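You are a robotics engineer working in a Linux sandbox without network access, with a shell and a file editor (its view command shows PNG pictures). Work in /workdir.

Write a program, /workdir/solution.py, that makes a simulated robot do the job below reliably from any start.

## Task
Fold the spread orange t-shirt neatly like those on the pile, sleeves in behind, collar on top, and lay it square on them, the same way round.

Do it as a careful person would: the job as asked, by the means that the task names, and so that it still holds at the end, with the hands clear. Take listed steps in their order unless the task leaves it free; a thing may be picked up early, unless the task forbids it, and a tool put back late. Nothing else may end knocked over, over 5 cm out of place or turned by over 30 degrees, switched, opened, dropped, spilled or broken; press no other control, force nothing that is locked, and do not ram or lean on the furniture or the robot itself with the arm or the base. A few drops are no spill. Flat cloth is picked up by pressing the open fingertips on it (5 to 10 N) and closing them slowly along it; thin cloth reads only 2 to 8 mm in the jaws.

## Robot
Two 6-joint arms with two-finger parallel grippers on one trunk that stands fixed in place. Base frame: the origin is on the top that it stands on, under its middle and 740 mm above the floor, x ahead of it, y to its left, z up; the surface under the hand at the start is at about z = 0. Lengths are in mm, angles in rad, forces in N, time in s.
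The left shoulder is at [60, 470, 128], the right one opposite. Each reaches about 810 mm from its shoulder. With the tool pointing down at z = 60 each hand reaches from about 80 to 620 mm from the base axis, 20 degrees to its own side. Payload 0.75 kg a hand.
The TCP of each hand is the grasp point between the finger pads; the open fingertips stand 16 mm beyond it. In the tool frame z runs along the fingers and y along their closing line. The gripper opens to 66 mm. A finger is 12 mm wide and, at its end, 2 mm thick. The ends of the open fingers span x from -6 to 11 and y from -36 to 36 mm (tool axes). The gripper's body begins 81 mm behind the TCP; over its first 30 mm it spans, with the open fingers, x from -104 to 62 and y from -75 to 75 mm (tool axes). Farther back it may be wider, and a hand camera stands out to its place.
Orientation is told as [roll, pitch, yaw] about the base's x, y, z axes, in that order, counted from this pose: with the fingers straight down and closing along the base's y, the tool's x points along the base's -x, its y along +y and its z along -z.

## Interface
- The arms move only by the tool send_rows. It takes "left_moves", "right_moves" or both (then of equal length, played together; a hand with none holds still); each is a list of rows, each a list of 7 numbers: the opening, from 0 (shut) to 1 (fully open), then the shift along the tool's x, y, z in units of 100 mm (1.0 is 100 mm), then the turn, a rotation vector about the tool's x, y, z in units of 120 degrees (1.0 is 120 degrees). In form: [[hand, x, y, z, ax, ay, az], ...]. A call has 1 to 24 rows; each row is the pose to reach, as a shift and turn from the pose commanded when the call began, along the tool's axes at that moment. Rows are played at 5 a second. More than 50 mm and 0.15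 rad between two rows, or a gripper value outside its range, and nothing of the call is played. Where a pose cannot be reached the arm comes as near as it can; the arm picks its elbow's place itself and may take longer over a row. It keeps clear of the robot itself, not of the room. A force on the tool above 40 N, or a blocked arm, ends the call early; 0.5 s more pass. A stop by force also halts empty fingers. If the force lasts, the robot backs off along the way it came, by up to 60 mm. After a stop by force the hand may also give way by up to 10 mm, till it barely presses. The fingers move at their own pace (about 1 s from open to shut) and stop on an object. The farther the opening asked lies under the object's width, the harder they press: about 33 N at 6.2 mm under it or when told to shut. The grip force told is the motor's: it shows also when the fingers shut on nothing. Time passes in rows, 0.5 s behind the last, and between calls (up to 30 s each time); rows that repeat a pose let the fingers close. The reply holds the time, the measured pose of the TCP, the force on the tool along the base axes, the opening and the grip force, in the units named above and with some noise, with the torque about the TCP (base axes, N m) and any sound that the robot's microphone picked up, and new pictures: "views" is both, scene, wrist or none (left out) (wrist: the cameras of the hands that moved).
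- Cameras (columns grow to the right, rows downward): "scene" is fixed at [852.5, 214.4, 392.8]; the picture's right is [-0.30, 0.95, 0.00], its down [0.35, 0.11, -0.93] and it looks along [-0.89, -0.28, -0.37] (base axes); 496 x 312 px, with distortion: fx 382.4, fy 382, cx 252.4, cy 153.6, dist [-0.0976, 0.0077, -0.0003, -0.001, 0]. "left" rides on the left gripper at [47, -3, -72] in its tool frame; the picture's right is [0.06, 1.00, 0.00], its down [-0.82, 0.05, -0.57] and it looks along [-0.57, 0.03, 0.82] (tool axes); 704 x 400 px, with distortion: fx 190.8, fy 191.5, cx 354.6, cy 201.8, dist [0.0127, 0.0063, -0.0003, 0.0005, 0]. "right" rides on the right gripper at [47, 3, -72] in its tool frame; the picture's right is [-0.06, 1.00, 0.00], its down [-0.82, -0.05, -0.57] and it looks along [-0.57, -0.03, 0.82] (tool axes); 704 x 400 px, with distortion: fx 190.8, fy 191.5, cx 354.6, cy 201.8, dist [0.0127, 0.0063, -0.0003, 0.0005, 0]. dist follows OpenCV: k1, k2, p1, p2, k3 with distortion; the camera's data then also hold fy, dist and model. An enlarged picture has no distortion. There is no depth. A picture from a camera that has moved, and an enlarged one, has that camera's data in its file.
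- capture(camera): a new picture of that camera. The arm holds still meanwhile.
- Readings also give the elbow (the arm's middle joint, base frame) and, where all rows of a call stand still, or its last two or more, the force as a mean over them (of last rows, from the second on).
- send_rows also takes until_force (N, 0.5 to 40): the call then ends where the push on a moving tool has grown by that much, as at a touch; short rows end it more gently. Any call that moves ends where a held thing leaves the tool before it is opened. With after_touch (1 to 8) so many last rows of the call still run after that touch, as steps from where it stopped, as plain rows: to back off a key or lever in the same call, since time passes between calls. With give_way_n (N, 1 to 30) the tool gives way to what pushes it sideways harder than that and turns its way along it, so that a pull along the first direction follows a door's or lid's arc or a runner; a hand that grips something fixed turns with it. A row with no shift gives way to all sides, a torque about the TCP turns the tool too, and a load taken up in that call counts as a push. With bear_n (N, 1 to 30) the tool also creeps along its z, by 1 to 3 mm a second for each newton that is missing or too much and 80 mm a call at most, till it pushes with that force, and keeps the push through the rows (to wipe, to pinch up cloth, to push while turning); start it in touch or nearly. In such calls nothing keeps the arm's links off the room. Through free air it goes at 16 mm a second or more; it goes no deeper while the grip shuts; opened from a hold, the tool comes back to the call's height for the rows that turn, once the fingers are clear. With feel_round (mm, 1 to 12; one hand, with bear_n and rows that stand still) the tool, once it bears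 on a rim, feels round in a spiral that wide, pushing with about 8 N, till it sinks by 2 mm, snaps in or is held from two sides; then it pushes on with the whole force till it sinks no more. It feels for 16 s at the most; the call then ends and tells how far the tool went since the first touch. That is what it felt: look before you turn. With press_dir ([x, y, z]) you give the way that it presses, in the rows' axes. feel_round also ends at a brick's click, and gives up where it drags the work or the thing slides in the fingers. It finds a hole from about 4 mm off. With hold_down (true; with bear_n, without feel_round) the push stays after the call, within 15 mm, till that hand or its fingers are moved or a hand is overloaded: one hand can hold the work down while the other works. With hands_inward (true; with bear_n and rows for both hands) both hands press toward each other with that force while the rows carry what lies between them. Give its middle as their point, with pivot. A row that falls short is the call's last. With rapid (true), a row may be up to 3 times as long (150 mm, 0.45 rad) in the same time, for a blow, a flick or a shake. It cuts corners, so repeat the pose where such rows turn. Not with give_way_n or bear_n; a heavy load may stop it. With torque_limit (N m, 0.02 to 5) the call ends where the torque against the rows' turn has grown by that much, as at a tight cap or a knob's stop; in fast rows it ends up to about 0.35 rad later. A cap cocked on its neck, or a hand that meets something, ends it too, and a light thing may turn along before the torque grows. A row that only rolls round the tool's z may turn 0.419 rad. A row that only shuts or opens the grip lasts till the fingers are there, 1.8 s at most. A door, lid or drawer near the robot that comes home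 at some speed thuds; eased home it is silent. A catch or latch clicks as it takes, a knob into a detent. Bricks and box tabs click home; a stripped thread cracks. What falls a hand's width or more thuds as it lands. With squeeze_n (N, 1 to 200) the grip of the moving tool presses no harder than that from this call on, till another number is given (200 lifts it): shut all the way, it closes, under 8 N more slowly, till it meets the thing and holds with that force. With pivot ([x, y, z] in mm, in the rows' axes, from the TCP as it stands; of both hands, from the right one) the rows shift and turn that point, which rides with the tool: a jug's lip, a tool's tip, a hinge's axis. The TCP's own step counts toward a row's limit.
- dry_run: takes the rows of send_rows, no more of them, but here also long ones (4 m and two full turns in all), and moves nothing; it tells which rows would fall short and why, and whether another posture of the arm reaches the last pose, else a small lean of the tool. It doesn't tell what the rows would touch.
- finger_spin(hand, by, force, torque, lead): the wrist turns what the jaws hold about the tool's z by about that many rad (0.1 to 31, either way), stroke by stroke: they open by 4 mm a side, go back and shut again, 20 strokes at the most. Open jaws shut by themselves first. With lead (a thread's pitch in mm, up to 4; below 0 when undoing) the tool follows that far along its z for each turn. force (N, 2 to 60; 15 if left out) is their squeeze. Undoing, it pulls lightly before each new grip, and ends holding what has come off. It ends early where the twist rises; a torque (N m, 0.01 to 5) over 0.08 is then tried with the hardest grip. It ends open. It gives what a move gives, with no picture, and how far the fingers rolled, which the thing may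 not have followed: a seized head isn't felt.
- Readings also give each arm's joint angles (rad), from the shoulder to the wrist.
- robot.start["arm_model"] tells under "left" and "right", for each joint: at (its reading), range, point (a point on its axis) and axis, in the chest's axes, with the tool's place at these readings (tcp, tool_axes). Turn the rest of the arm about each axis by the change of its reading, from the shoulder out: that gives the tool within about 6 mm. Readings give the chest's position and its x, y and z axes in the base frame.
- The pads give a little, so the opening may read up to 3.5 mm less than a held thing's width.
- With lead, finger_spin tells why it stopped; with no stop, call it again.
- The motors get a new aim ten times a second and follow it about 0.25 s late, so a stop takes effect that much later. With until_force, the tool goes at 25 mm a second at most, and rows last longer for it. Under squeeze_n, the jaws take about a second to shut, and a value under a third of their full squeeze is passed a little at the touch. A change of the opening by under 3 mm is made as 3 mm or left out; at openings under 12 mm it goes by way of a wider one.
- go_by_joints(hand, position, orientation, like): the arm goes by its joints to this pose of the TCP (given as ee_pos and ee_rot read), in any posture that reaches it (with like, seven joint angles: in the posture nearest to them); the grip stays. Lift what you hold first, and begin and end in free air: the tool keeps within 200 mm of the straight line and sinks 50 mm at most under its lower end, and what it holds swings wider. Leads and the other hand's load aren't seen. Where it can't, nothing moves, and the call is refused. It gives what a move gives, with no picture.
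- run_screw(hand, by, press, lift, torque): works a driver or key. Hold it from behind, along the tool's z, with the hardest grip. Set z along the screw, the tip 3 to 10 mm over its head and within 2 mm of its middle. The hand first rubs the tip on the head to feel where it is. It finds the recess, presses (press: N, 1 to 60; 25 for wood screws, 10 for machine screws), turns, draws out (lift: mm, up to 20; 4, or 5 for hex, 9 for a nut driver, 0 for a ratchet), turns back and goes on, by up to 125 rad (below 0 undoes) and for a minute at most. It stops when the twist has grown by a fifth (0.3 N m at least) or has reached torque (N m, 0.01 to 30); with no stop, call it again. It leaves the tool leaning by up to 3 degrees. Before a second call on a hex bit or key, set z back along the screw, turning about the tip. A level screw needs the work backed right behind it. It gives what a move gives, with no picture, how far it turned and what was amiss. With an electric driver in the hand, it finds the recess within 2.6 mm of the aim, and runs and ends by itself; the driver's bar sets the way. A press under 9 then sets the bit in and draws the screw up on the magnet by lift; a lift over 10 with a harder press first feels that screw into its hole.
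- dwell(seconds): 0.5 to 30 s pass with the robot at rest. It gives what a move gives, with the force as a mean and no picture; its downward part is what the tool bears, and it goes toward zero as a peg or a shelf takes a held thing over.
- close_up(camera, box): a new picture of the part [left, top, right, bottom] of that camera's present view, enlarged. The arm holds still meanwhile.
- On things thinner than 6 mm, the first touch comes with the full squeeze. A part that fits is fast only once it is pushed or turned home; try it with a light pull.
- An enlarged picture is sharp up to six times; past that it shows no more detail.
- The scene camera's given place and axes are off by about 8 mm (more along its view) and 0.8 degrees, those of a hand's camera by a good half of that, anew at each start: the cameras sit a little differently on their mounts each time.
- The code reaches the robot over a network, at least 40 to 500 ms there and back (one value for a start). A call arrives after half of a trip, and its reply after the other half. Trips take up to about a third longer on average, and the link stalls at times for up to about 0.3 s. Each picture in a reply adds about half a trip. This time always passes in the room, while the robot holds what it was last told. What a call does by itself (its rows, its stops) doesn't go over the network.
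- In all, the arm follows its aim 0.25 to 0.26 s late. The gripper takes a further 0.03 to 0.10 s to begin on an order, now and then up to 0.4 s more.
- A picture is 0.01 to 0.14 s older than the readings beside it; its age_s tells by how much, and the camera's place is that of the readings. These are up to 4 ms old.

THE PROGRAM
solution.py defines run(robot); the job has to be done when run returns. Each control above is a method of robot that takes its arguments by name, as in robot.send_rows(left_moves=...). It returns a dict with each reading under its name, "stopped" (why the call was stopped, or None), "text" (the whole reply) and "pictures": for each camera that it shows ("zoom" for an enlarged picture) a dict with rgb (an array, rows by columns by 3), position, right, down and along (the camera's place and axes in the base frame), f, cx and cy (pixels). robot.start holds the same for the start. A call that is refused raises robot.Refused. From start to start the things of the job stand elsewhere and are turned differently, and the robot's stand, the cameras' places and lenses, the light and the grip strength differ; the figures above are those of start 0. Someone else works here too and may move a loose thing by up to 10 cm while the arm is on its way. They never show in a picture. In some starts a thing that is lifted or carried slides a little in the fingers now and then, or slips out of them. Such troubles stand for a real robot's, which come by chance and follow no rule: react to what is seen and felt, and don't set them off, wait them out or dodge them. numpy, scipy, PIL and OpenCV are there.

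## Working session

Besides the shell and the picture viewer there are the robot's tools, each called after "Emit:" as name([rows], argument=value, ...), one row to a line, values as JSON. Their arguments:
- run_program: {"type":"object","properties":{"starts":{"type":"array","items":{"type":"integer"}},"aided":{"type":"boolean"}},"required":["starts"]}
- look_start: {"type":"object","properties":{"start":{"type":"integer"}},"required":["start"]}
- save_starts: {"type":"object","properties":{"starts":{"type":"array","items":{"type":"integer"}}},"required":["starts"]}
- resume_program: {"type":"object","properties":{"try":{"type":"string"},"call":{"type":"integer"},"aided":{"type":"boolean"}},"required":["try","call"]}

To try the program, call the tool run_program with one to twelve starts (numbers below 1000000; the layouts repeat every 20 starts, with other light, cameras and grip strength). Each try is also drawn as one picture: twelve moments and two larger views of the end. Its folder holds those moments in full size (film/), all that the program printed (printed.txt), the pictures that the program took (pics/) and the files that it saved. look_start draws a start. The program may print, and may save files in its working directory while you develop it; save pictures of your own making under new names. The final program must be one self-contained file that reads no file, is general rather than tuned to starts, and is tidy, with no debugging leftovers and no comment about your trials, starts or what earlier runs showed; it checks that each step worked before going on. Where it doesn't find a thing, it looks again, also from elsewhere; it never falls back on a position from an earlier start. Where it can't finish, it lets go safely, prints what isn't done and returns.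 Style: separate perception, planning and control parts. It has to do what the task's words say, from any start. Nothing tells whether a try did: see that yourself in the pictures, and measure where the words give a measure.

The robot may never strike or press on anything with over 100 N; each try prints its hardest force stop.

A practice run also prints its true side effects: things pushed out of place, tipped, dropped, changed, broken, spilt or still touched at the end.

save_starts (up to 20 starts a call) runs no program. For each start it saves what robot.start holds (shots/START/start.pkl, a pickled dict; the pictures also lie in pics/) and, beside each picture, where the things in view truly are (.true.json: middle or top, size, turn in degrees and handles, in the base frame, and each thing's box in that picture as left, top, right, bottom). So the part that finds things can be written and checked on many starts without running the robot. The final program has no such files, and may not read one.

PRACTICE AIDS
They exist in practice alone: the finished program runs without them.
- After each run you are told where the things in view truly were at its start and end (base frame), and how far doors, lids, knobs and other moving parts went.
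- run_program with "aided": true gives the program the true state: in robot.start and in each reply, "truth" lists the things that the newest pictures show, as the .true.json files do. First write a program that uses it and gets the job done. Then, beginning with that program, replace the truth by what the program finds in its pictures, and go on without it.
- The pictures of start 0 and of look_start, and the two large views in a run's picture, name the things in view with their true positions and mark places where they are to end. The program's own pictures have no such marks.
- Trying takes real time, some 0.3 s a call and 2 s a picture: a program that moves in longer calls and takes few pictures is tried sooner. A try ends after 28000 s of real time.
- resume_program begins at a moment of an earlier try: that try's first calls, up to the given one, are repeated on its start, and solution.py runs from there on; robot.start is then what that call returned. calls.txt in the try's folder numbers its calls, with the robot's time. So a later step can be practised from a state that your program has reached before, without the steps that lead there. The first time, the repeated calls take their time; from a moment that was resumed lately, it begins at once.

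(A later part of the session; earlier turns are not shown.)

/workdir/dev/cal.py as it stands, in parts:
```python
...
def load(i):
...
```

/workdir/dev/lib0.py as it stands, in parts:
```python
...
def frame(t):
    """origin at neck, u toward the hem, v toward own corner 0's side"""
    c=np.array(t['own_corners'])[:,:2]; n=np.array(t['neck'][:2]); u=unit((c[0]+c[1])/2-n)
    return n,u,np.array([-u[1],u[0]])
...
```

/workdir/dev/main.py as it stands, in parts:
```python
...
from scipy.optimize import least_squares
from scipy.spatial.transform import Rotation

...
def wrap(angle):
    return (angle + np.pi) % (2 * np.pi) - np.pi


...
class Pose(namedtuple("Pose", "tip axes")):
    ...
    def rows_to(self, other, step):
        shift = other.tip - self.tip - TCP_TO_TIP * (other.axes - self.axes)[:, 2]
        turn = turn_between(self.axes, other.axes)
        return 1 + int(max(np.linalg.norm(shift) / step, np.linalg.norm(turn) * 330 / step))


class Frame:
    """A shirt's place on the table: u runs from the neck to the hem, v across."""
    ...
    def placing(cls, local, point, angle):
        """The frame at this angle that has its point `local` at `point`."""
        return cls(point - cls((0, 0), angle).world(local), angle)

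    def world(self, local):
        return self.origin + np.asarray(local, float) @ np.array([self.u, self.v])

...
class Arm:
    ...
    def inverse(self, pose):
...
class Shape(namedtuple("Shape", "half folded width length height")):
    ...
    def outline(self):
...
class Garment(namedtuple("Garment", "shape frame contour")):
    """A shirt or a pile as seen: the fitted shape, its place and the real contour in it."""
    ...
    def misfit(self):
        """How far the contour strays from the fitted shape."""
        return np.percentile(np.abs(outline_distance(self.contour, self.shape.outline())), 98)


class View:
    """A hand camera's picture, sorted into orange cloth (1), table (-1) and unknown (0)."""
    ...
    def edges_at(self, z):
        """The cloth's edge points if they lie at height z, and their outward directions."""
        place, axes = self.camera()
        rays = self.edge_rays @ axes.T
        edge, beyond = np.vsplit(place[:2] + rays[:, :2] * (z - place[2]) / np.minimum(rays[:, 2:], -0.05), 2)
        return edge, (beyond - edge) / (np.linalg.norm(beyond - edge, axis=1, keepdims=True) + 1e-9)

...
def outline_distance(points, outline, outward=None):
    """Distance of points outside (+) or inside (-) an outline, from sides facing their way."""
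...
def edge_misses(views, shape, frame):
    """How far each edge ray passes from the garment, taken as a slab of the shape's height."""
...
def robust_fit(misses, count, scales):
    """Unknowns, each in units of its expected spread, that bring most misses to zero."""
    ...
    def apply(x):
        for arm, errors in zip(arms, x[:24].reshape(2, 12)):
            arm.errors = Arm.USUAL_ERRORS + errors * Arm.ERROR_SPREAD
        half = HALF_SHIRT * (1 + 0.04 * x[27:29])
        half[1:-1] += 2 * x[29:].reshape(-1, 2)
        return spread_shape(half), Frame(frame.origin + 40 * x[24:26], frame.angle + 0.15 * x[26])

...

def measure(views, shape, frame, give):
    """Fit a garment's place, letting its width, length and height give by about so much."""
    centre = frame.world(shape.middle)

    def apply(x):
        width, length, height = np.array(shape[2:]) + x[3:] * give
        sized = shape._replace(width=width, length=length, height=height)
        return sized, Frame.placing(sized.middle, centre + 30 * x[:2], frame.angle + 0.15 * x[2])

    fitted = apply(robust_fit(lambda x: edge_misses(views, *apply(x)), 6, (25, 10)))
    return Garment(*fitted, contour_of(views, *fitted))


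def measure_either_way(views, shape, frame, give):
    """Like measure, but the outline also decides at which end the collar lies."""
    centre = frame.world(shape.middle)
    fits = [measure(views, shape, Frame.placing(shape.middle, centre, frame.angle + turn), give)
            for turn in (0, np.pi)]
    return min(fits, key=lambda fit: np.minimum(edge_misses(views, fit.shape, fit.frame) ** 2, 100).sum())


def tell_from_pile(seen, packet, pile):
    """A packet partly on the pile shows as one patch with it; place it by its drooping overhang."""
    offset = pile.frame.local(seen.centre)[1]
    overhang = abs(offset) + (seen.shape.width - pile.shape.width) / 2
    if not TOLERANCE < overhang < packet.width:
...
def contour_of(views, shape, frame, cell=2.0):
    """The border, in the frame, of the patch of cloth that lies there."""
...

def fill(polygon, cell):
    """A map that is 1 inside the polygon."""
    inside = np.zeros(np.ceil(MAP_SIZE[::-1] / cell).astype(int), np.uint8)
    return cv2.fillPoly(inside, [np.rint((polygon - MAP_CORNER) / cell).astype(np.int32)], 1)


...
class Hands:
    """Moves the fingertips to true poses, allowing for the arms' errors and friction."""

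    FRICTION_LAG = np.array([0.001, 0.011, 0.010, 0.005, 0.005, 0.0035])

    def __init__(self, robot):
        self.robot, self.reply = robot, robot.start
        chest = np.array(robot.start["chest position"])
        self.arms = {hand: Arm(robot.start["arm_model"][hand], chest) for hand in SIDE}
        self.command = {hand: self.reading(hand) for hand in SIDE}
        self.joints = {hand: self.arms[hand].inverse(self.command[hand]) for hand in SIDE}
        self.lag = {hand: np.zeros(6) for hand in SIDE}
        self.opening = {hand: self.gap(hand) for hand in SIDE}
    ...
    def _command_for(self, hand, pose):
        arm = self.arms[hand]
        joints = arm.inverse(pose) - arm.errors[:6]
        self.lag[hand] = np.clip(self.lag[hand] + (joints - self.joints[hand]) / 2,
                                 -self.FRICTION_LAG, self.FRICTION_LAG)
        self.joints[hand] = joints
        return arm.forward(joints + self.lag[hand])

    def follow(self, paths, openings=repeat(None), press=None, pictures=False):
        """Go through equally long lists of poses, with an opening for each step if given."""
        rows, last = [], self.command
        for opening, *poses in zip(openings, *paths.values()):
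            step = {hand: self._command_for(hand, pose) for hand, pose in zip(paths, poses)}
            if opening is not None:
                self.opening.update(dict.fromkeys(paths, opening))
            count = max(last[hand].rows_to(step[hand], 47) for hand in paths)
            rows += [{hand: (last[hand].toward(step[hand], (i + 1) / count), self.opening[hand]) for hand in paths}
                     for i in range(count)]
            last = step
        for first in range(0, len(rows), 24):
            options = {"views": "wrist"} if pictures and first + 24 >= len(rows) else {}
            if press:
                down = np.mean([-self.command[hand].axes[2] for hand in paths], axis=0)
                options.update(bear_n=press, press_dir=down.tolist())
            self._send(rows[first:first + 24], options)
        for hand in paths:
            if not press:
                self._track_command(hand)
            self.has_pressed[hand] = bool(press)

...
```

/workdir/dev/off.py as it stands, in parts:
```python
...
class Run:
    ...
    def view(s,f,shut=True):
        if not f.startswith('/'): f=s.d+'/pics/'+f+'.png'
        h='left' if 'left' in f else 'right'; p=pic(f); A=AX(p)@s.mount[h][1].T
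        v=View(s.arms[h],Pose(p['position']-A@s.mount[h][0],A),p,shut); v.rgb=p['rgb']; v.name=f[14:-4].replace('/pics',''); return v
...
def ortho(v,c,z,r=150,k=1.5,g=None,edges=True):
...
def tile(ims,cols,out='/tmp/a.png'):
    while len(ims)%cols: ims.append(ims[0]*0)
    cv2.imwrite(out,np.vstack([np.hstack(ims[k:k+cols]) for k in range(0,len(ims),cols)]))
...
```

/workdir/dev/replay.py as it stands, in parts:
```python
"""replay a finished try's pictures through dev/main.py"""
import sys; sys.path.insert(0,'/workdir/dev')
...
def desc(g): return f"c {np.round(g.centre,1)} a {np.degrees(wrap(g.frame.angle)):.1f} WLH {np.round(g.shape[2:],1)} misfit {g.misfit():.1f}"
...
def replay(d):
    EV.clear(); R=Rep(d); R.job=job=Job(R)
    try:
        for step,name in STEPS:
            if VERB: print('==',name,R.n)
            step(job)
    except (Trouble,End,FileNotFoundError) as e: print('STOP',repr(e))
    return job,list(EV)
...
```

View /workdir/runs/056_start506/film.png

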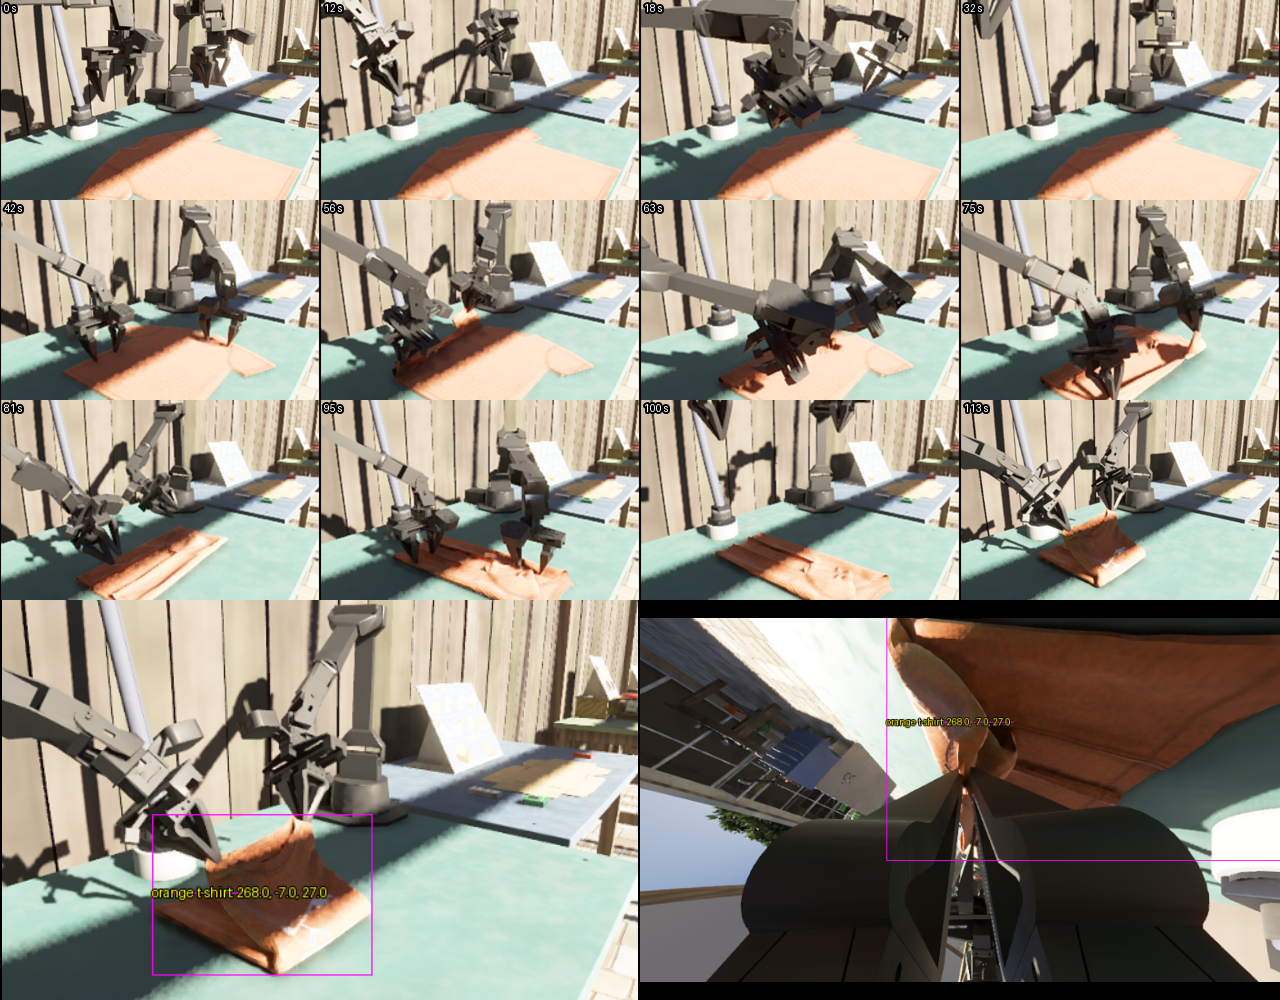

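```bash
cd /workdir/dev && cat > t12.py <<'E'
import replay; from replay import *
replay.VERB=False
P=[]
f=main.plan_fold
def g(*a): r=f(*a); P.append(r); return r
main.plan_fold=g
job,ev=replay.replay('054_start506')
np.set_printoptions(precision=2)
for r in P:
  print('fold')
  for h,c in r.items():
    q=np.array([job.arms[h].inverse(p)-job.arms[h].errors[:6] for p in c.path])
    print(h,'bend',q[:,4]); print(h,'droll',np.diff(q[:,3]))
E
sed -i 's/^import replay; from replay import \*/import replay as RP; from replay import */; s/^replay.VERB/RP.VERB/; s/replay.replay(/RP.replay(/' t12.py; python3 t12.py; grep -h -A12 "== fold_in_half" ../runs/045_start*/log.txt | grep -v "^ *>>" | head -60 | cut -c1-150
```

```text
fold
left bend [0.94 1.02 1.1  1.19 1.28 1.37 1.47 1.56 1.64 1.72 1.8  1.87 1.92 1.92 1.9 ]
left droll [-0.08 -0.07 -0.06 -0.05 -0.04 -0.03 -0.03 -0.03 -0.02 -0.02 -0.03 -0.02  0.01  0.01]
right bend [0.91 0.99 1.07 1.15 1.23 1.32 1.4  1.48 1.56 1.64 1.72 1.79 1.84 1.84 1.84]
right droll [ 0.07  0.06  0.05  0.04  0.04  0.03  0.03  0.03  0.03  0.03  0.03  0.02 -0.   -0.  ]
fold
left bend [1.24 1.17 1.1  1.03 0.97 0.92 0.89 0.88 0.88 0.91 0.95 1.   1.05 1.04 1.03]
left droll [0.05 0.06 0.07 0.09 0.11 0.12 0.13 0.14 0.13 0.12 0.1  0.07 0.01 0.02]
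right bend [1.12 1.04 0.96 0.89 0.83 0.77 0.72 0.7  0.69 0.69 0.72 0.76 0.8  0.81 0.81]
right droll [-0.06 -0.07 -0.08 -0.1  -0.11 -0.13 -0.14 -0.15 -0.16 -0.15 -0.13 -0.09 -0.01 -0.01]
fold
left bend [1.07 1.   0.92 0.83 0.74 0.64 0.54 0.45 0.4  0.4  0.45 0.54 0.61 0.63 0.65]
left droll [0.02 0.02 0.03 0.05 0.07 0.13 0.21 0.33 0.4  0.35 0.25 0.15 0.1  0.12]
right bend [1.04 0.96 0.88 0.79 0.69 0.59 0.49 0.4  0.34 0.33 0.38 0.46 0.54 0.56 0.57]
right droll [-0.02 -0.02 -0.03 -0.04 -0.07 -0.12 -0.2  -0.32 -0.41 -0.37 -0.26 -0.16 -0.1  -0.12]
== fold_in_half
  106.9 l 12 - [534.6, 55.2, 70.0] err [0.2, -3.2, 5.1] F [0.1, -0.4, 0.5] gap 54.0 
  106.9 r 12 - [534.5, -72.8, 70.0] err [-0.2, 2.0, 0.3] F [-5.1, -2.9, -0.9] gap 53.6 
still_there True cpu 0.0
  108.5 l 4 - [534.6, 55.2, 2.5] err [-3.3, -1.3, 5.9] F [-2.2, 2.5, 4.5] gap 53.3 
  108.5 r 4 - [534.5, -72.8, 2.6] err [-0.1, 2.2, 5.7] F [-1.9, -1.8, 8.3] gap 52.9 
  111.9 l 13 P [507.5, 56.0, 2.5] err [4.8, -0.8, 5.7] F [5.6, -3.6, 7.3] gap 3.2 
  111.9 r 13 P [507.4, -72.0, 2.5] err [6.7, 1.1, 5.5] F [6.5, 2.7, 6.2] gap 4.0 
  113.7 l 5 - [420.4, 61.6, 99.9] err [-2.8, -1.5, -9.7] F [3.3, -4.0, 0.1] gap 3.2 
  113.7 r 5 - [420.1, -72.5, 99.9] err [-3.1, 0.9, -11.9] F [2.8, 3.7, -0.5] gap 4.0 
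  116.6 l 11 - [158.7, 69.2, 28.0] err [-0.4, 0.2, 1.9] F [-0.5, -1.0, 1.4] gap 3.2 
  116.6 r 11 - [158.4, -64.8, 28.0] err [6.0, -1.1, 6.6] F [0.3, 2.4, 1.7] gap 3.6 
  119.6 l 12 - [128.7, 70.1, 82.0] err [1.8, -1.2, 0.4] F [-0.4, -0.6, -1.7] gap 32.4 
--
== fold_in_half
  121.2 l 12 - [529.2, 70.5, 70.0] err [-0.1, -1.4, 10.1] F [-5.6, 3.6, -0.8] gap 54.3 
  121.2 r 12 - [537.2, -64.5, 70.0] err [0.9, -0.5, 0.6] F [-5.3, -2.8, -1.0] gap 53.7 
still_there True cpu 0.0
  123.4 l 4 - [529.2, 70.5, 2.5] err [0.4, -1.4, 4.3] F [0.4, -0.3, 1.0] gap 54.3 
  123.4 r 4 - [537.2, -64.5, 2.5] err [2.1, -0.5, 2.2] F [-0.3, -1.6, 6.3] gap 53.0 
  127.0 l 13 P [502.2, 69.6, 2.6] err [5.2, -1.5, 2.6] F [6.3, -2.1, 6.4] gap 4.2 
  127.0 r 13 P [510.2, -65.4, 2.6] err [4.4, 1.8, 2.6] F [6.2, 3.2, 6.1] gap 3.3 
  128.9 l 5 - [415.2, 70.0, 99.8] err [-3.3, -0.2, -11.7] F [2.3, -4.0, -0.9] gap 4.0 
  128.9 r 5 - [423.4, -71.0, 99.8] err [-2.6, 0.6, -11.0] F [3.0, 3.5, -1.1] gap 3.3 
  132.1 l 11 - [154.5, 62.0, 28.0] err [3.8, 0.1, 2.0] F [-0.5, -1.4, 1.2] gap 4.0 
  132.1 r 11 - [162.7, -79.0, 28.0] err [2.7, 0.3, 8.3] F [0.6, 0.9, 1.1] gap 3.3 
  135.4 l 12 - [124.5, 61.1, 82.0] err [-0.3, -0.9, 3.2] F [0.7, -0.7, -1.3] gap 31.9 
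--
== fold_in_half
  107.0 l 12 - [533.0, 66.0, 70.0] err [5.6, -3.3, 4.4] F [-5.4, 2.2, -1.8] gap 54.0 
  107.0 r 12 - [535.5, -67.8, 70.0] err [0.8, 2.1, -4.0] F [-5.5, -3.7, -0.1] gap 53.9 
still_there True cpu 0.0
  108.6 l 4 - [533.0, 66.0, 2.5] err [1.9, 0.7, 5.0] F [-0.8, 3.2, 10.3] gap 52.9 
  108.6 r 4 - [535.5, -67.8, 2.5] err [1.1, 1.2, 4.2] F [-1.5, -2.1, 11.6] gap 52.8 
  111.9 l 13 P [505.9, 66.3, 2.5] err [6.6, -0.6, 4.8] F [5.6, -3.4, 6.1] gap 4.2 
  111.9 r 13 P [508.5, -67.6, 2.6] err [4.9, 1.6, 4.3] F [5.5, 2.8, 6.4] gap 4.3 
  113.5 l 5 - [419.0, 70.2, 99.6] err [-0.3, -0.5, -9.5] F [3.4, -2.3, -0.1] gap 4.0 
  113.5 r 5 - [421.5, -69.7, 99.6] err [-3.3, 1.5, -7.3] F [2.7, 1.9, -0.9] gap 4.3 
  116.4 l 11 - [158.2, 72.7, 28.0] err [2.9, 2.4, 3.4] F [0.1, -0.6, 2.1] gap 3.8 
  116.4 r 11 - [160.7, -67.2, 28.0] err [4.4, -1.6, -0.4] F [0.6, 2.2, 1.6] gap 4.2 
  119.4 l 12 - [128.2, 73.0, 82.0] err [2.1, -3.5, 3.6] F [-1.1, 0.0, -1.0] gap 31.8 
--
== fold_in_half
  103.4 l 12 - [531.8, 64.4, 70.0] err [0.1, -2.5, 4.3] F [-5.8, 3.3, -0.3] gap 54.0 
  103.4 r 12 - [534.6, -69.9, 70.0] err [-2.1, 1.9, -1.0] F [-6.0, -3.4, -0.2] gap 53.8 
still_there True cpu 0.0
  105.0 l 4 - [531.8, 64.4, 2.6] err [-0.2, -2.5, 5.5] F [-1.3, 1.8, 5.2] gap 53.8 
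  105.0 r 4 - [534.6, -69.9, 2.5] err [-0.3, 2.0, 5.9] F [-4.0, -4.5, 14.8] gap 52.3 
  108.2 l 13 P [504.8, 64.6, 2.6] err [6.8, -1.0, 5.3] F [3.3, -1.1, 6.8] gap 4.1 
  108.2 r 13 P [507.6, -69.7, 2.6] err [4.8, 2.3, 6.2] F [4.8, 2.7, 6.5] gap 3.6 
  109.8 l 5 - [416.5, 68.2, 101.0] err [-1.7, -1.2, -8.5] F [2.2, -3.6, 0.4] gap 3.8 
  109.8 r 5 - [419.3, -72.1, 101.0] err [-1.2, 1.5, -7.5] F [3.5, 2.4, 0.1] gap 3.6 
  112.6 l 11 - [151.7, 70.1, 28.0] err [3.8, 0.2, 2.1] F [0.6, -1.3, 1.1] gap 3.6 
  112.6 r 11 - [154.5, -70.2, 28.0] err [3.9, -0.9, 3.0] F [-0.7, 1.3, 1.0] gap 3.4 
  115.6 l 12 - [121.7, 70.3, 82.0] err [2.0, -1.5, 2.0] F [0.5, -0.1, -1.0] gap 31.7 
--
== fold_in_half
  110.0 l 12 - [530.1, 64.2, 70.0] err [0.4, 0.8, 1.6] F [-6.5, 3.9, -0.7] gap 54.2 
  110.0 r 12 - [532.5, -65.8, 70.0] err [-0.9, 2.1, -1.4] F [-5.2, -2.8, -0.1] gap 53.8 
still_there True cpu 0.0
```

```bash
cd /workdir/dev && (for d in $(ls ../runs | grep -E '^053_'); do python3 replay.py $d | grep STOP | sed "s/^/$d /"; done) & (cd /workdir/dev; for d in $(ls ../runs | grep -E '^054_'); do python3 replay.py $d | grep STOP | sed "s/^/$d /"; done); wait; cd /workdir; python3 - <<'E'
import re
s=open('dev/main.py').read()
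old='''    """Fit a garment's place, letting its width, length and height give by about so much."""
    centre = frame.world(shape.middle)
'''
new='''    """Fit a garment's place, letting its width, length and height give by about so much."""
    centre = frame.world(shape.middle)
    own = edges_of_patch(views, shape, frame)
'''
assert old in s; s=s.replace(old,new)
old='''    fitted = apply(robust_fit(lambda x: edge_misses(views, *apply(x)), 6, (25, 10)))'''
new='''    fitted = apply(robust_fit(lambda x: edge_misses(views, *apply(x))[own], 6, (25, 10)))'''
assert old in s; s=s.replace(old,new)
old='''def fill(polygon, cell):'''
new='''def edges_of_patch(views, shape, frame):
    """Which of the views' edge points belong to the patch of cloth that lies there."""
    border = frame.world(contour_of(views, shape, frame)).astype(np.float32)
    points = np.vstack([view.edges_at(shape.height / 2)[0] for view in views])
    return np.array([cv2.pointPolygonTest(border, point, True) > -30 for point in points.tolist()], bool)


def fill(polygon, cell):'''
assert old in s; s=s.replace(old,new)
old='''        rows, last = [], self.command
        for opening, *poses in zip(openings, *paths.values()):
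            step = {hand: self._command_for(hand, pose) for hand, pose in zip(paths, poses)}
            if opening is not None:
                self.opening.update(dict.fromkeys(paths, opening))
            count = max(last[hand].rows_to(step[hand], 47) for hand in paths)
'''
new='''        rows, last = [], self.command
        for opening, *poses in zip(openings, *paths.values()):
            before = dict(self.joints)
            step = {hand: self._command_for(hand, pose) for hand, pose in zip(paths, poses)}
            if opening is not None:
                self.opening.update(dict.fromkeys(paths, opening))
            swing = max(np.abs(wrap(self.joints[hand] - before[hand])).max() for hand in paths)
            count = max(1 + int(swing / self.JOINT_STEP), *(last[hand].rows_to(step[hand], 47) for hand in paths))
'''
assert old in s; s=s.replace(old,new)
old='''    FRICTION_LAG = np.array([0.001, 0.011, 0.010, 0.005, 0.005, 0.0035])
'''
new=old+'''    JOINT_STEP = 0.24  # the most that a joint turns in one row
'''
assert old in s; s=s.replace(old,new)
open('dev/main.py','w').write(s)
E
cd dev; cat > t13.py <<'E'
import replay as RP; from replay import *
RP.VERB=False
for f in sorted(glob.glob('/tmp/ev_*.pkl')):
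    if '315' in f: continue
    ev=[e for e in pickle.load(open(f,'rb')) if e[0]=='measure']; out=[]
    cost=[np.minimum(edge_misses(a[0], r.shape, r.frame) ** 2, 100).sum() for _,a,r in ev[:2]]
    good=int(abs(wrap(ev[0][2].frame.angle))>1)
    for _,a,r in ev:
        n=main.measure(*a); d=max(np.abs(n.centre-r.centre).max(),np.abs(n.shape.size-r.shape.size).max())
        if d>2: out.append((a[0][-1].name,desc(r),desc(n)))
    print(f[8:-4],'way ratio %.2f'%(cost[1-good]/cost[good]),'diff',int(cost[1-good]-cost[good]), 'max misfit %.0f'%max(r.misfit() for _,_,r in ev[2:]))
    for o in out: print('    ',*o,sep=' | ')
E
python3 t13.py
```

```text
053_start315 STOP Trouble('the pile was lost from sight')
054_start410 STOP Trouble('the shirt has rucked up')
053_start312 way ratio 1.04 diff 3618 max misfit 22
053_start313 way ratio 1.05 diff 3927 max misfit 13
053_start314 way ratio 1.06 diff 4050 max misfit 16
053_start316 way ratio 1.04 diff 3345 max misfit 17
053_start317 way ratio 1.03 diff 2460 max misfit 17
053_start318 way ratio 1.05 diff 3281 max misfit 19
053_start319 way ratio 1.06 diff 3826 max misfit 14
053_start320 way ratio 1.05 diff 2566 max misfit 13
     | 074_right | c [433.1 -89.6] a 5.1 WLH [184.5 206.2  23. ] misfit 6.7 | c [435.  -89.4] a 5.3 WLH [184.4 209.8  23. ] misfit 4.5
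053_start324 way ratio 1.05 diff 3291 max misfit 21
053_start326 way ratio 1.06 diff 3765 max misfit 21
053_start327 way ratio 1.05 diff 3297 max misfit 21
054_start401 way ratio 1.05 diff 1881 max misfit 32
054_start402 way ratio 1.05 diff 3098 max misfit 21
054_start403 way ratio 1.08 diff 3522 max misfit 21
054_start405 way ratio 1.05 diff 2981 max misfit 13
054_start408 way ratio 1.04 diff 1946 max misfit 17
054_start409 way ratio 1.04 diff 3215 max misfit 21
054_start410 way ratio 1.02 diff 1814 max misfit 93
     | 075_right | c [ 436.7 -177.9] a 3.1 WLH [428.7 214.5  23. ] misfit 92.6 | c [431.  -64.2] a 4.6 WLH [202.3 213.5  23. ] misfit 27.2
054_start411 way ratio 1.04 diff 3799 max misfit 24
054_start500 way ratio 1.04 diff 3349 max misfit 16
054_start504 way ratio 1.06 diff 3466 max misfit 19
054_start506 way ratio 1.09 diff 2662 max misfit 17
054_start515 way ratio 1.04 diff 3095 max misfit 15
```

```bash
cd /workdir/dev && cat > t14.py <<'E'
import replay as RP; from replay import *
RP.VERB=False
ims=[]
for n,i in (('054_start410',-1),('054_start401',-2)):
    ev=[e for e in pickle.load(open(f'/tmp/ev_{n}.pkl','rb')) if e[0]=='measure']; _,a,r=ev[i]
    vs=[View(v.arm,*v.src) for v in a[0]]
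    g=main.measure(vs,*a[1:]); print(desc(g), a[2].world(a[1].middle))
    for v in vs:
        im=ortho(v,g.centre,g.shape.height/2,170,2.2,g)
        cv2.polylines(im,[np.rint((170+g.centre-g.border)[:,::-1]*2.2).astype(np.int32)],True,(0,200,0),1); ims.append(im)
tile(ims,2)
E
python3 t14.py
```

```text
c [431.  -64.2] a 4.6 WLH [202.3 213.5  23. ] misfit 27.2 [430. -50.]
c [ 428.4 -293.3] a 2.3 WLH [191.9 192.3  58.2] misfit 31.9 [ 410. -300.]
```

View /tmp/a.png

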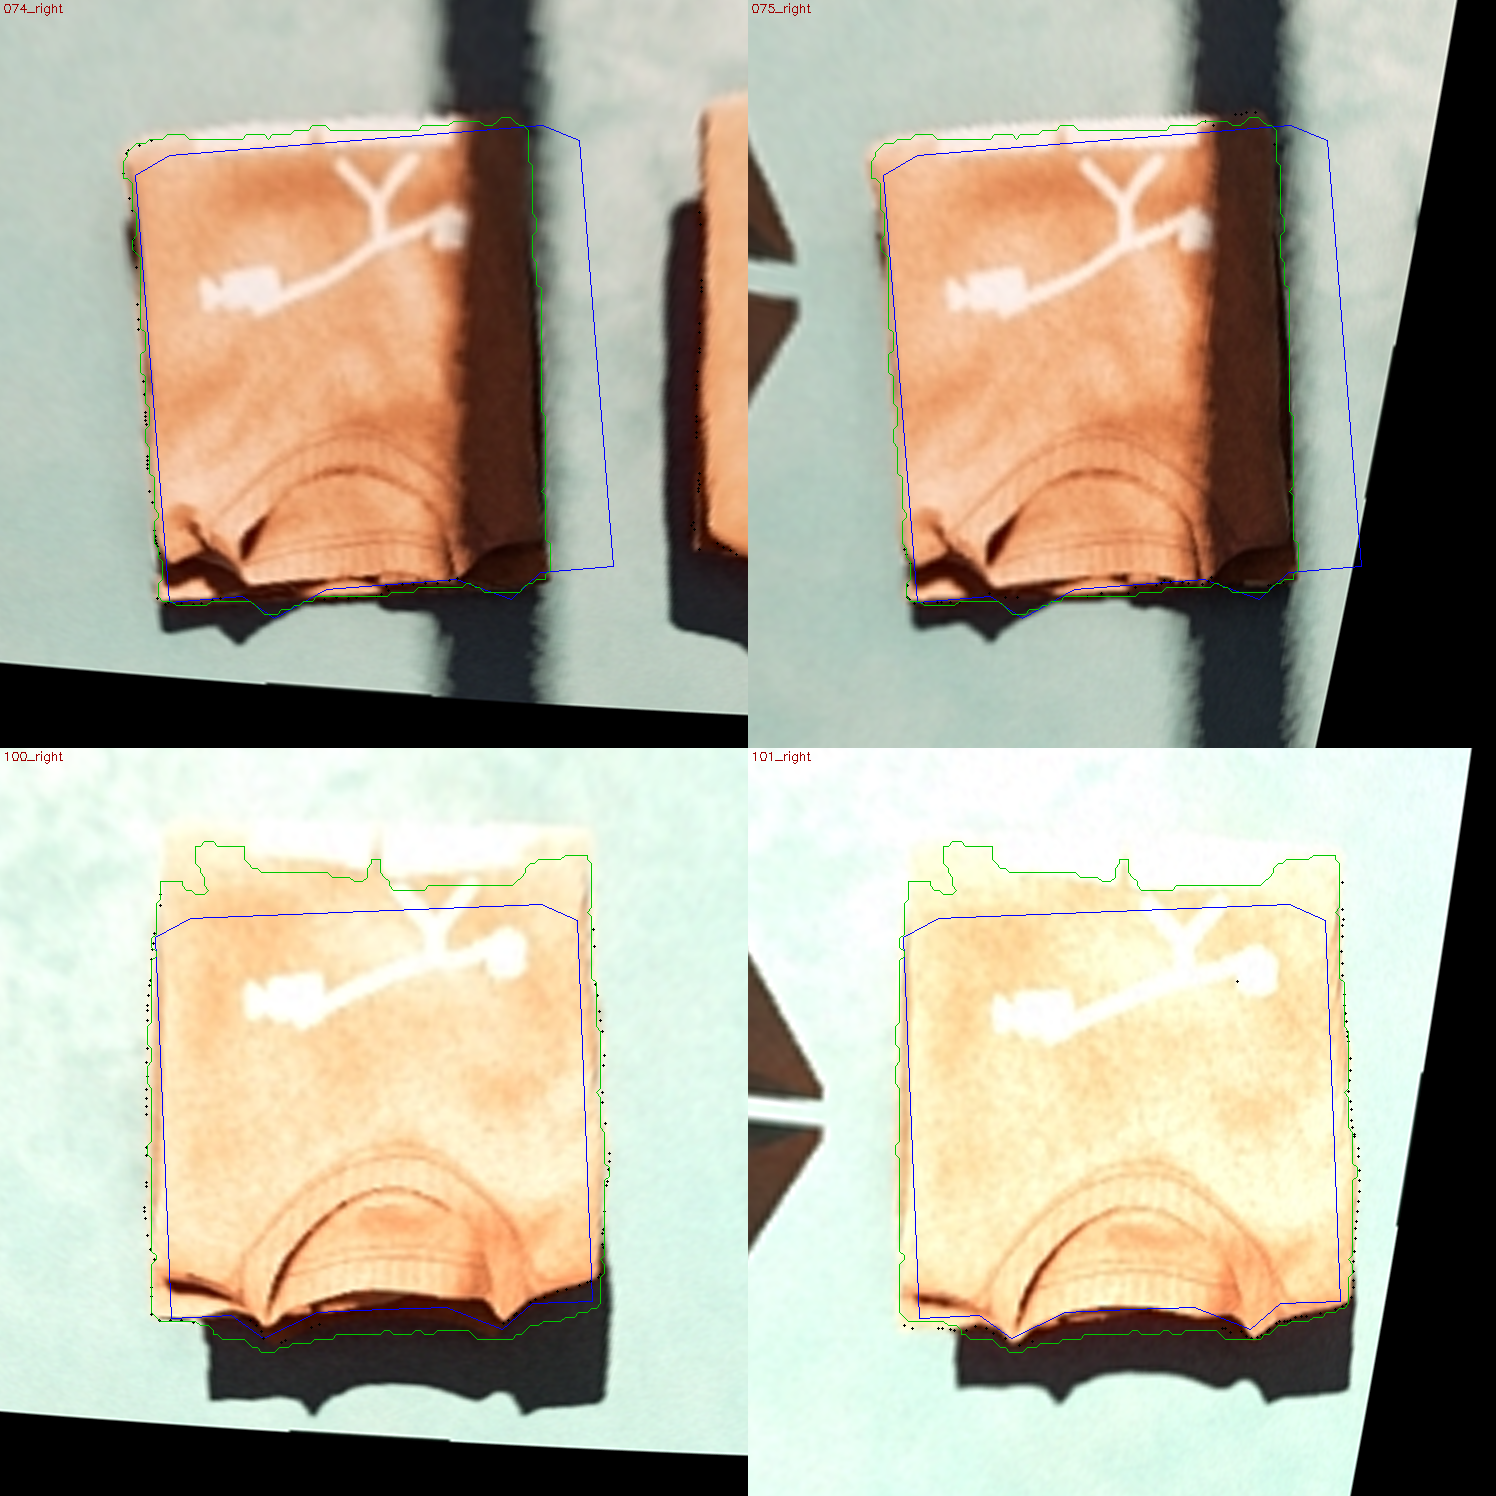

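```bash
cd /workdir; python3 - <<'E'
s=open('dev/main.py').read()
a=s.index('def edges_of_patch'); b=s.index('def fill(polygon')
s=s[:a]+s[b:]
a=s.index('def measure(views'); b=s.index('def measure_either_way')
s=s[:a]+'''def measure(views, shape, frame, give):
    """Fit a garment's place, letting its width, length and height give by about so much.

    Only the edges of its own patch of cloth count. Where shadow or glare leaves no sharp
    edge, the patch's border stands in.
    """
    centre = frame.world(shape.middle)
    border = frame.world(contour_of(views, shape, frame))[::3]
    apart = cdist(np.vstack([view.edges_at(shape.height / 2)[0] for view in views]), border)
    own, blurred = (apart < 30).any(axis=1), border[(apart > 60).all(axis=0)]

    def apply(x):
        width, length, height = np.array(shape[2:]) + x[3:] * give
        sized = shape._replace(width=width, length=length, height=height)
        return sized, Frame.placing(sized.middle, centre + 30 * x[:2], frame.angle + 0.15 * x[2])

    def misses(x):
        sized, placed = apply(x)
        return np.r_[edge_misses(views, sized, placed)[own], outline_distance(blurred, placed.world(sized.outline()))]

    fitted = apply(robust_fit(misses, 6, (25, 10)))
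    return Garment(*fitted, contour_of(views, *fitted))


'''+s[b:]
s=s.replace('from scipy.spatial.transform import Rotation','from scipy.spatial.distance import cdist\nfrom scipy.spatial.transform import Rotation')
open('dev/main.py','w').write(s)
E
cd dev; python3 t13.py | cut -c1-190; awk 'length>120' main.py
```

```text
053_start312 way ratio 1.04 diff 3618 max misfit 22
     | 045_right | c [310.6  49.3] a -87.8 WLH [182.3 455.7   8.5] misfit 5.6 | c [310.6  49.5] a -87.8 WLH [182.3 451.2   8.5] misfit 5.6
053_start313 way ratio 1.05 diff 3927 max misfit 13
053_start314 way ratio 1.06 diff 4050 max misfit 16
053_start316 way ratio 1.04 diff 3345 max misfit 17
053_start317 way ratio 1.03 diff 2460 max misfit 17
     | 043_right | c [313.4  49.8] a -88.2 WLH [180.6 453.4   8.5] misfit 6.5 | c [313.4  49.2] a -88.2 WLH [180.6 450.8   8.5] misfit 6.5
053_start318 way ratio 1.05 diff 3281 max misfit 19
     | 043_right | c [310.1  50.7] a -87.6 WLH [180.5 452.9   8.5] misfit 4.3 | c [310.2  50.5] a -87.6 WLH [180.5 450.2   8.5] misfit 4.4
053_start319 way ratio 1.06 diff 3826 max misfit 14
053_start320 way ratio 1.05 diff 2566 max misfit 13
     | 032_right | c [306.4  53.9] a -86.3 WLH [187.  448.2   5.5] misfit 5.6 | c [306.4  52.5] a -86.2 WLH [186.8 450.8   5.5] misfit 5.7
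     | 043_right | c [311.2  48.6] a -87.8 WLH [188.  449.1   8.5] misfit 5.5 | c [310.3  46.8] a -87.1 WLH [185.2 453.    8.5] misfit 7.0
     | 074_right | c [433.1 -89.6] a 5.1 WLH [184.5 206.2  23. ] misfit 6.7 | c [434.7 -89.8] a 4.8 WLH [185.  209.7  23. ] misfit 4.7
     | 088_right | c [ 445.3 -345.6] a 2.3 WLH [200.5 207.7  54.7] misfit 13.0 | c [ 446.7 -345.8] a 1.9 WLH [199.9 210.6  54.7] misfit 9.9
053_start324 way ratio 1.05 diff 3291 max misfit 21
     | 014_right | c [ 440.6 -289.2] a -177.1 WLH [170.1 209.4  36.6] misfit 25.8 | c [ 441.7 -291.5] a -177.1 WLH [177.  210.1  34.1] misfit 24.3
     | 014_right | c [ 434.  -292.1] a 1.6 WLH [182.4 214.5  30.9] misfit 20.3 | c [ 434.5 -292.4] a 1.4 WLH [185.  215.5  29.7] misfit 19.1
     | 060_right | c [311.4  48.1] a -86.9 WLH [188.2 450.4   8.5] misfit 3.4 | c [311.5  45.6] a -86.9 WLH [188.1 451.5   8.5] misfit 3.7
     | 082_right | c [217.   -0.9] a 2.0 WLH [197.4 214.3  23. ] misfit 9.9 | c [217.8  -6. ] a 1.2 WLH [200.9 216.   23. ] misfit 6.3
     | 092_right | c [424.  -36.8] a 0.4 WLH [191.3 213.9  23. ] misfit 9.5 | c [426.5 -35.7] a 1.2 WLH [196.  218.8  23. ] misfit 6.5
     | 099_right | c [424.8 -36.2] a -0.0 WLH [191.1 216.   23. ] misfit 14.9 | c [425.9 -35.5] a 0.5 WLH [195.3 218.5  23. ] misfit 12.3
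     | 112_right | c [ 436.  -289.8] a 3.5 WLH [199.1 213.9  53.8] misfit 18.0 | c [ 439.8 -292.3] a 1.5 WLH [203.3 220.7  53.8] misfit 10.9
     | 134_right | c [ 434.5 -288.6] a 2.6 WLH [194.2 213.1  53.8] misfit 20.9 | c [ 440.7 -294.5] a 0.7 WLH [208.2 225.1  53.8] misfit 9.6
053_start326 way ratio 1.06 diff 3765 max misfit 21
     | 076_right | c [426.1 -95.6] a 2.8 WLH [188.  215.6  23. ] misfit 12.9 | c [428.  -95.5] a 2.7 WLH [187.8 219.7  23. ] misfit 10.5
     | 083_right | c [426.7 -94.8] a 2.3 WLH [188.9 217.4  23. ] misfit 11.8 | c [428.2 -94.7] a 2.2 WLH [188.9 220.3  23. ] misfit 9.0
     | 097_right | c [ 430.6 -345.9] a 3.0 WLH [198.  213.5  53.3] misfit 19.4 | c [ 432.1 -345.8] a 3.0 WLH [197.9 216.6  53.3] misfit 16.5
053_start327 way ratio 1.05 diff 3297 max misfit 21
054_start401 way ratio 1.05 diff 1881 max misfit 32
     | 081_right | c [432.8 -38.2] a 2.8 WLH [186.1 212.3  23. ] misfit 11.0 | c [432.5 -37.9] a 1.8 WLH [187.3 210.2  23. ] misfit 11.4
     | 087_right | c [431.2 -38. ] a 4.2 WLH [185.4 210.5  23. ] misfit 12.0 | c [434.3 -37.2] a 4.3 WLH [186.2 216.8  23. ] misfit 11.2
     | 101_right | c [ 428.4 -293.3] a 2.3 WLH [191.9 192.3  58.2] misfit 31.9 | c [ 437.3 -293.1] a 2.1 WLH [191.7 209.9  58.2] misfit 14.1
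     | 123_right | c [ 434.1 -292.3] a 2.4 WLH [192.7 206.3  58.2] misfit 21.4 | c [ 438.1 -292.2] a 2.3 WLH [192.6 214.4  58.2] misfit 13.3
054_start402 way ratio 1.05 diff 3098 max misfit 21
054_start403 way ratio 1.08 diff 3522 max misfit 21
     | 043_right | c [313.8  49.9] a -85.3 WLH [181.2 448.6   8.5] misfit 7.2 | c [313.4  55.1] a -85.3 WLH [181.2 450.8   8.5] misfit 7.3
054_start405 way ratio 1.05 diff 2981 max misfit 13
054_start408 way ratio 1.04 diff 1946 max misfit 17
     | 035_right | c [307.7  56.3] a -86.5 WLH [185.7 451.7   5.5] misfit 8.0 | c [309.5  58.2] a -87.2 WLH [190.5 451.    5.5] misfit 5.8
054_start409 way ratio 1.04 diff 3215 max misfit 21
     | 115_right | c [ 443.5 -287.9] a 4.0 WLH [196.2 205.5  52.4] misfit 21.4 | c [ 444.3 -287.9] a 3.6 WLH [196.2 207.7  52.4] misfit 19.0
054_start410 way ratio 1.02 diff 1814 max misfit 93
     | 044_right | c [313.6  44.7] a -87.7 WLH [176.2 448.1   8.5] misfit 6.0 | c [313.5  47.8] a -87.7 WLH [176.2 444.5   8.5] misfit 5.9
     | 075_right | c [ 436.7 -177.9] a 3.1 WLH [428.7 214.5  23. ] misfit 92.6 | c [431.4 -50.9] a 4.3 WLH [175.2 216.8  23. ] misfit 6.9
054_start411 way ratio 1.04 diff 3799 max misfit 24
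     | 034_right | c [301.6  50.7] a -84.0 WLH [181.3 448.2   5.5] misfit 3.5 | c [301.9  48.7] a -83.8 WLH [181.4 450.6   5.5] misfit 3.6
     | 045_right | c [307.6  49.7] a -86.8 WLH [181.1 447.9   8.5] misfit 3.9 | c [307.9  44.7] a -86.7 WLH [181.1 448.8   8.5] misfit 4.4
054_start500 way ratio 1.04 diff 3349 max misfit 16
     | 049_right | c [309.2  48.5] a -89.0 WLH [183.2 445.3   8.5] misfit 8.6 | c [311.6  49.5] a -88.3 WLH [187.4 443.    8.5] misfit 4.8
054_start504 way ratio 1.06 diff 3466 max misfit 19
     | 044_right | c [314.5  53.6] a -87.5 WLH [184.6 448.1   8.5] misfit 4.5 | c [314.6  52. ] a -87.4 WLH [184.5 451.2   8.5] misfit 4.6
054_start506 way ratio 1.09 diff 2662 max misfit 17
     | 014_right | c [ 439.7 -350.1] a -179.3 WLH [176.7 211.9  40.2] misfit 13.1 | c [ 437.8 -350. ] a -179.3 WLH [176.1 208.1  41.6] misfit 14.4
     | 043_right | c [312.4  56.9] a -89.6 WLH [186.4 452.9   8.5] misfit 3.3 | c [311.6  58.5] a -89.3 WLH [184.8 450.8   8.5] misfit 2.3
     | 065_right | c [217.5  -8.8] a 2.2 WLH [186.2 216.3  23. ] misfit 13.8 | c [221.2  -8.6] a 2.2 WLH [186.3 223.7  23. ] misfit 7.7
     | 090_right | c [ 431.7 -348.6] a 3.4 WLH [193.7 217.1  54.9] misfit 16.6 | c [ 434.4 -348.4] a 3.5 WLH [193.8 222.5  54.9] misfit 11.5
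054_start515 way ratio 1.04 diff 3095 max misfit 15
     | 082_right | c [433.3 -37.1] a 3.0 WLH [185.4 216.9  23. ] misfit 11.1 | c [434.8 -37. ] a 3.0 WLH [185.3 220.1  23. ] misfit 11.1
```

```bash
cd /workdir; cp dev/main.py solution.py; cp dev/main.py dev/main_057.py; python3 -m pyflakes solution.py 2>/dev/null; python3 -c "import solution"
```

```text
(no output)
```

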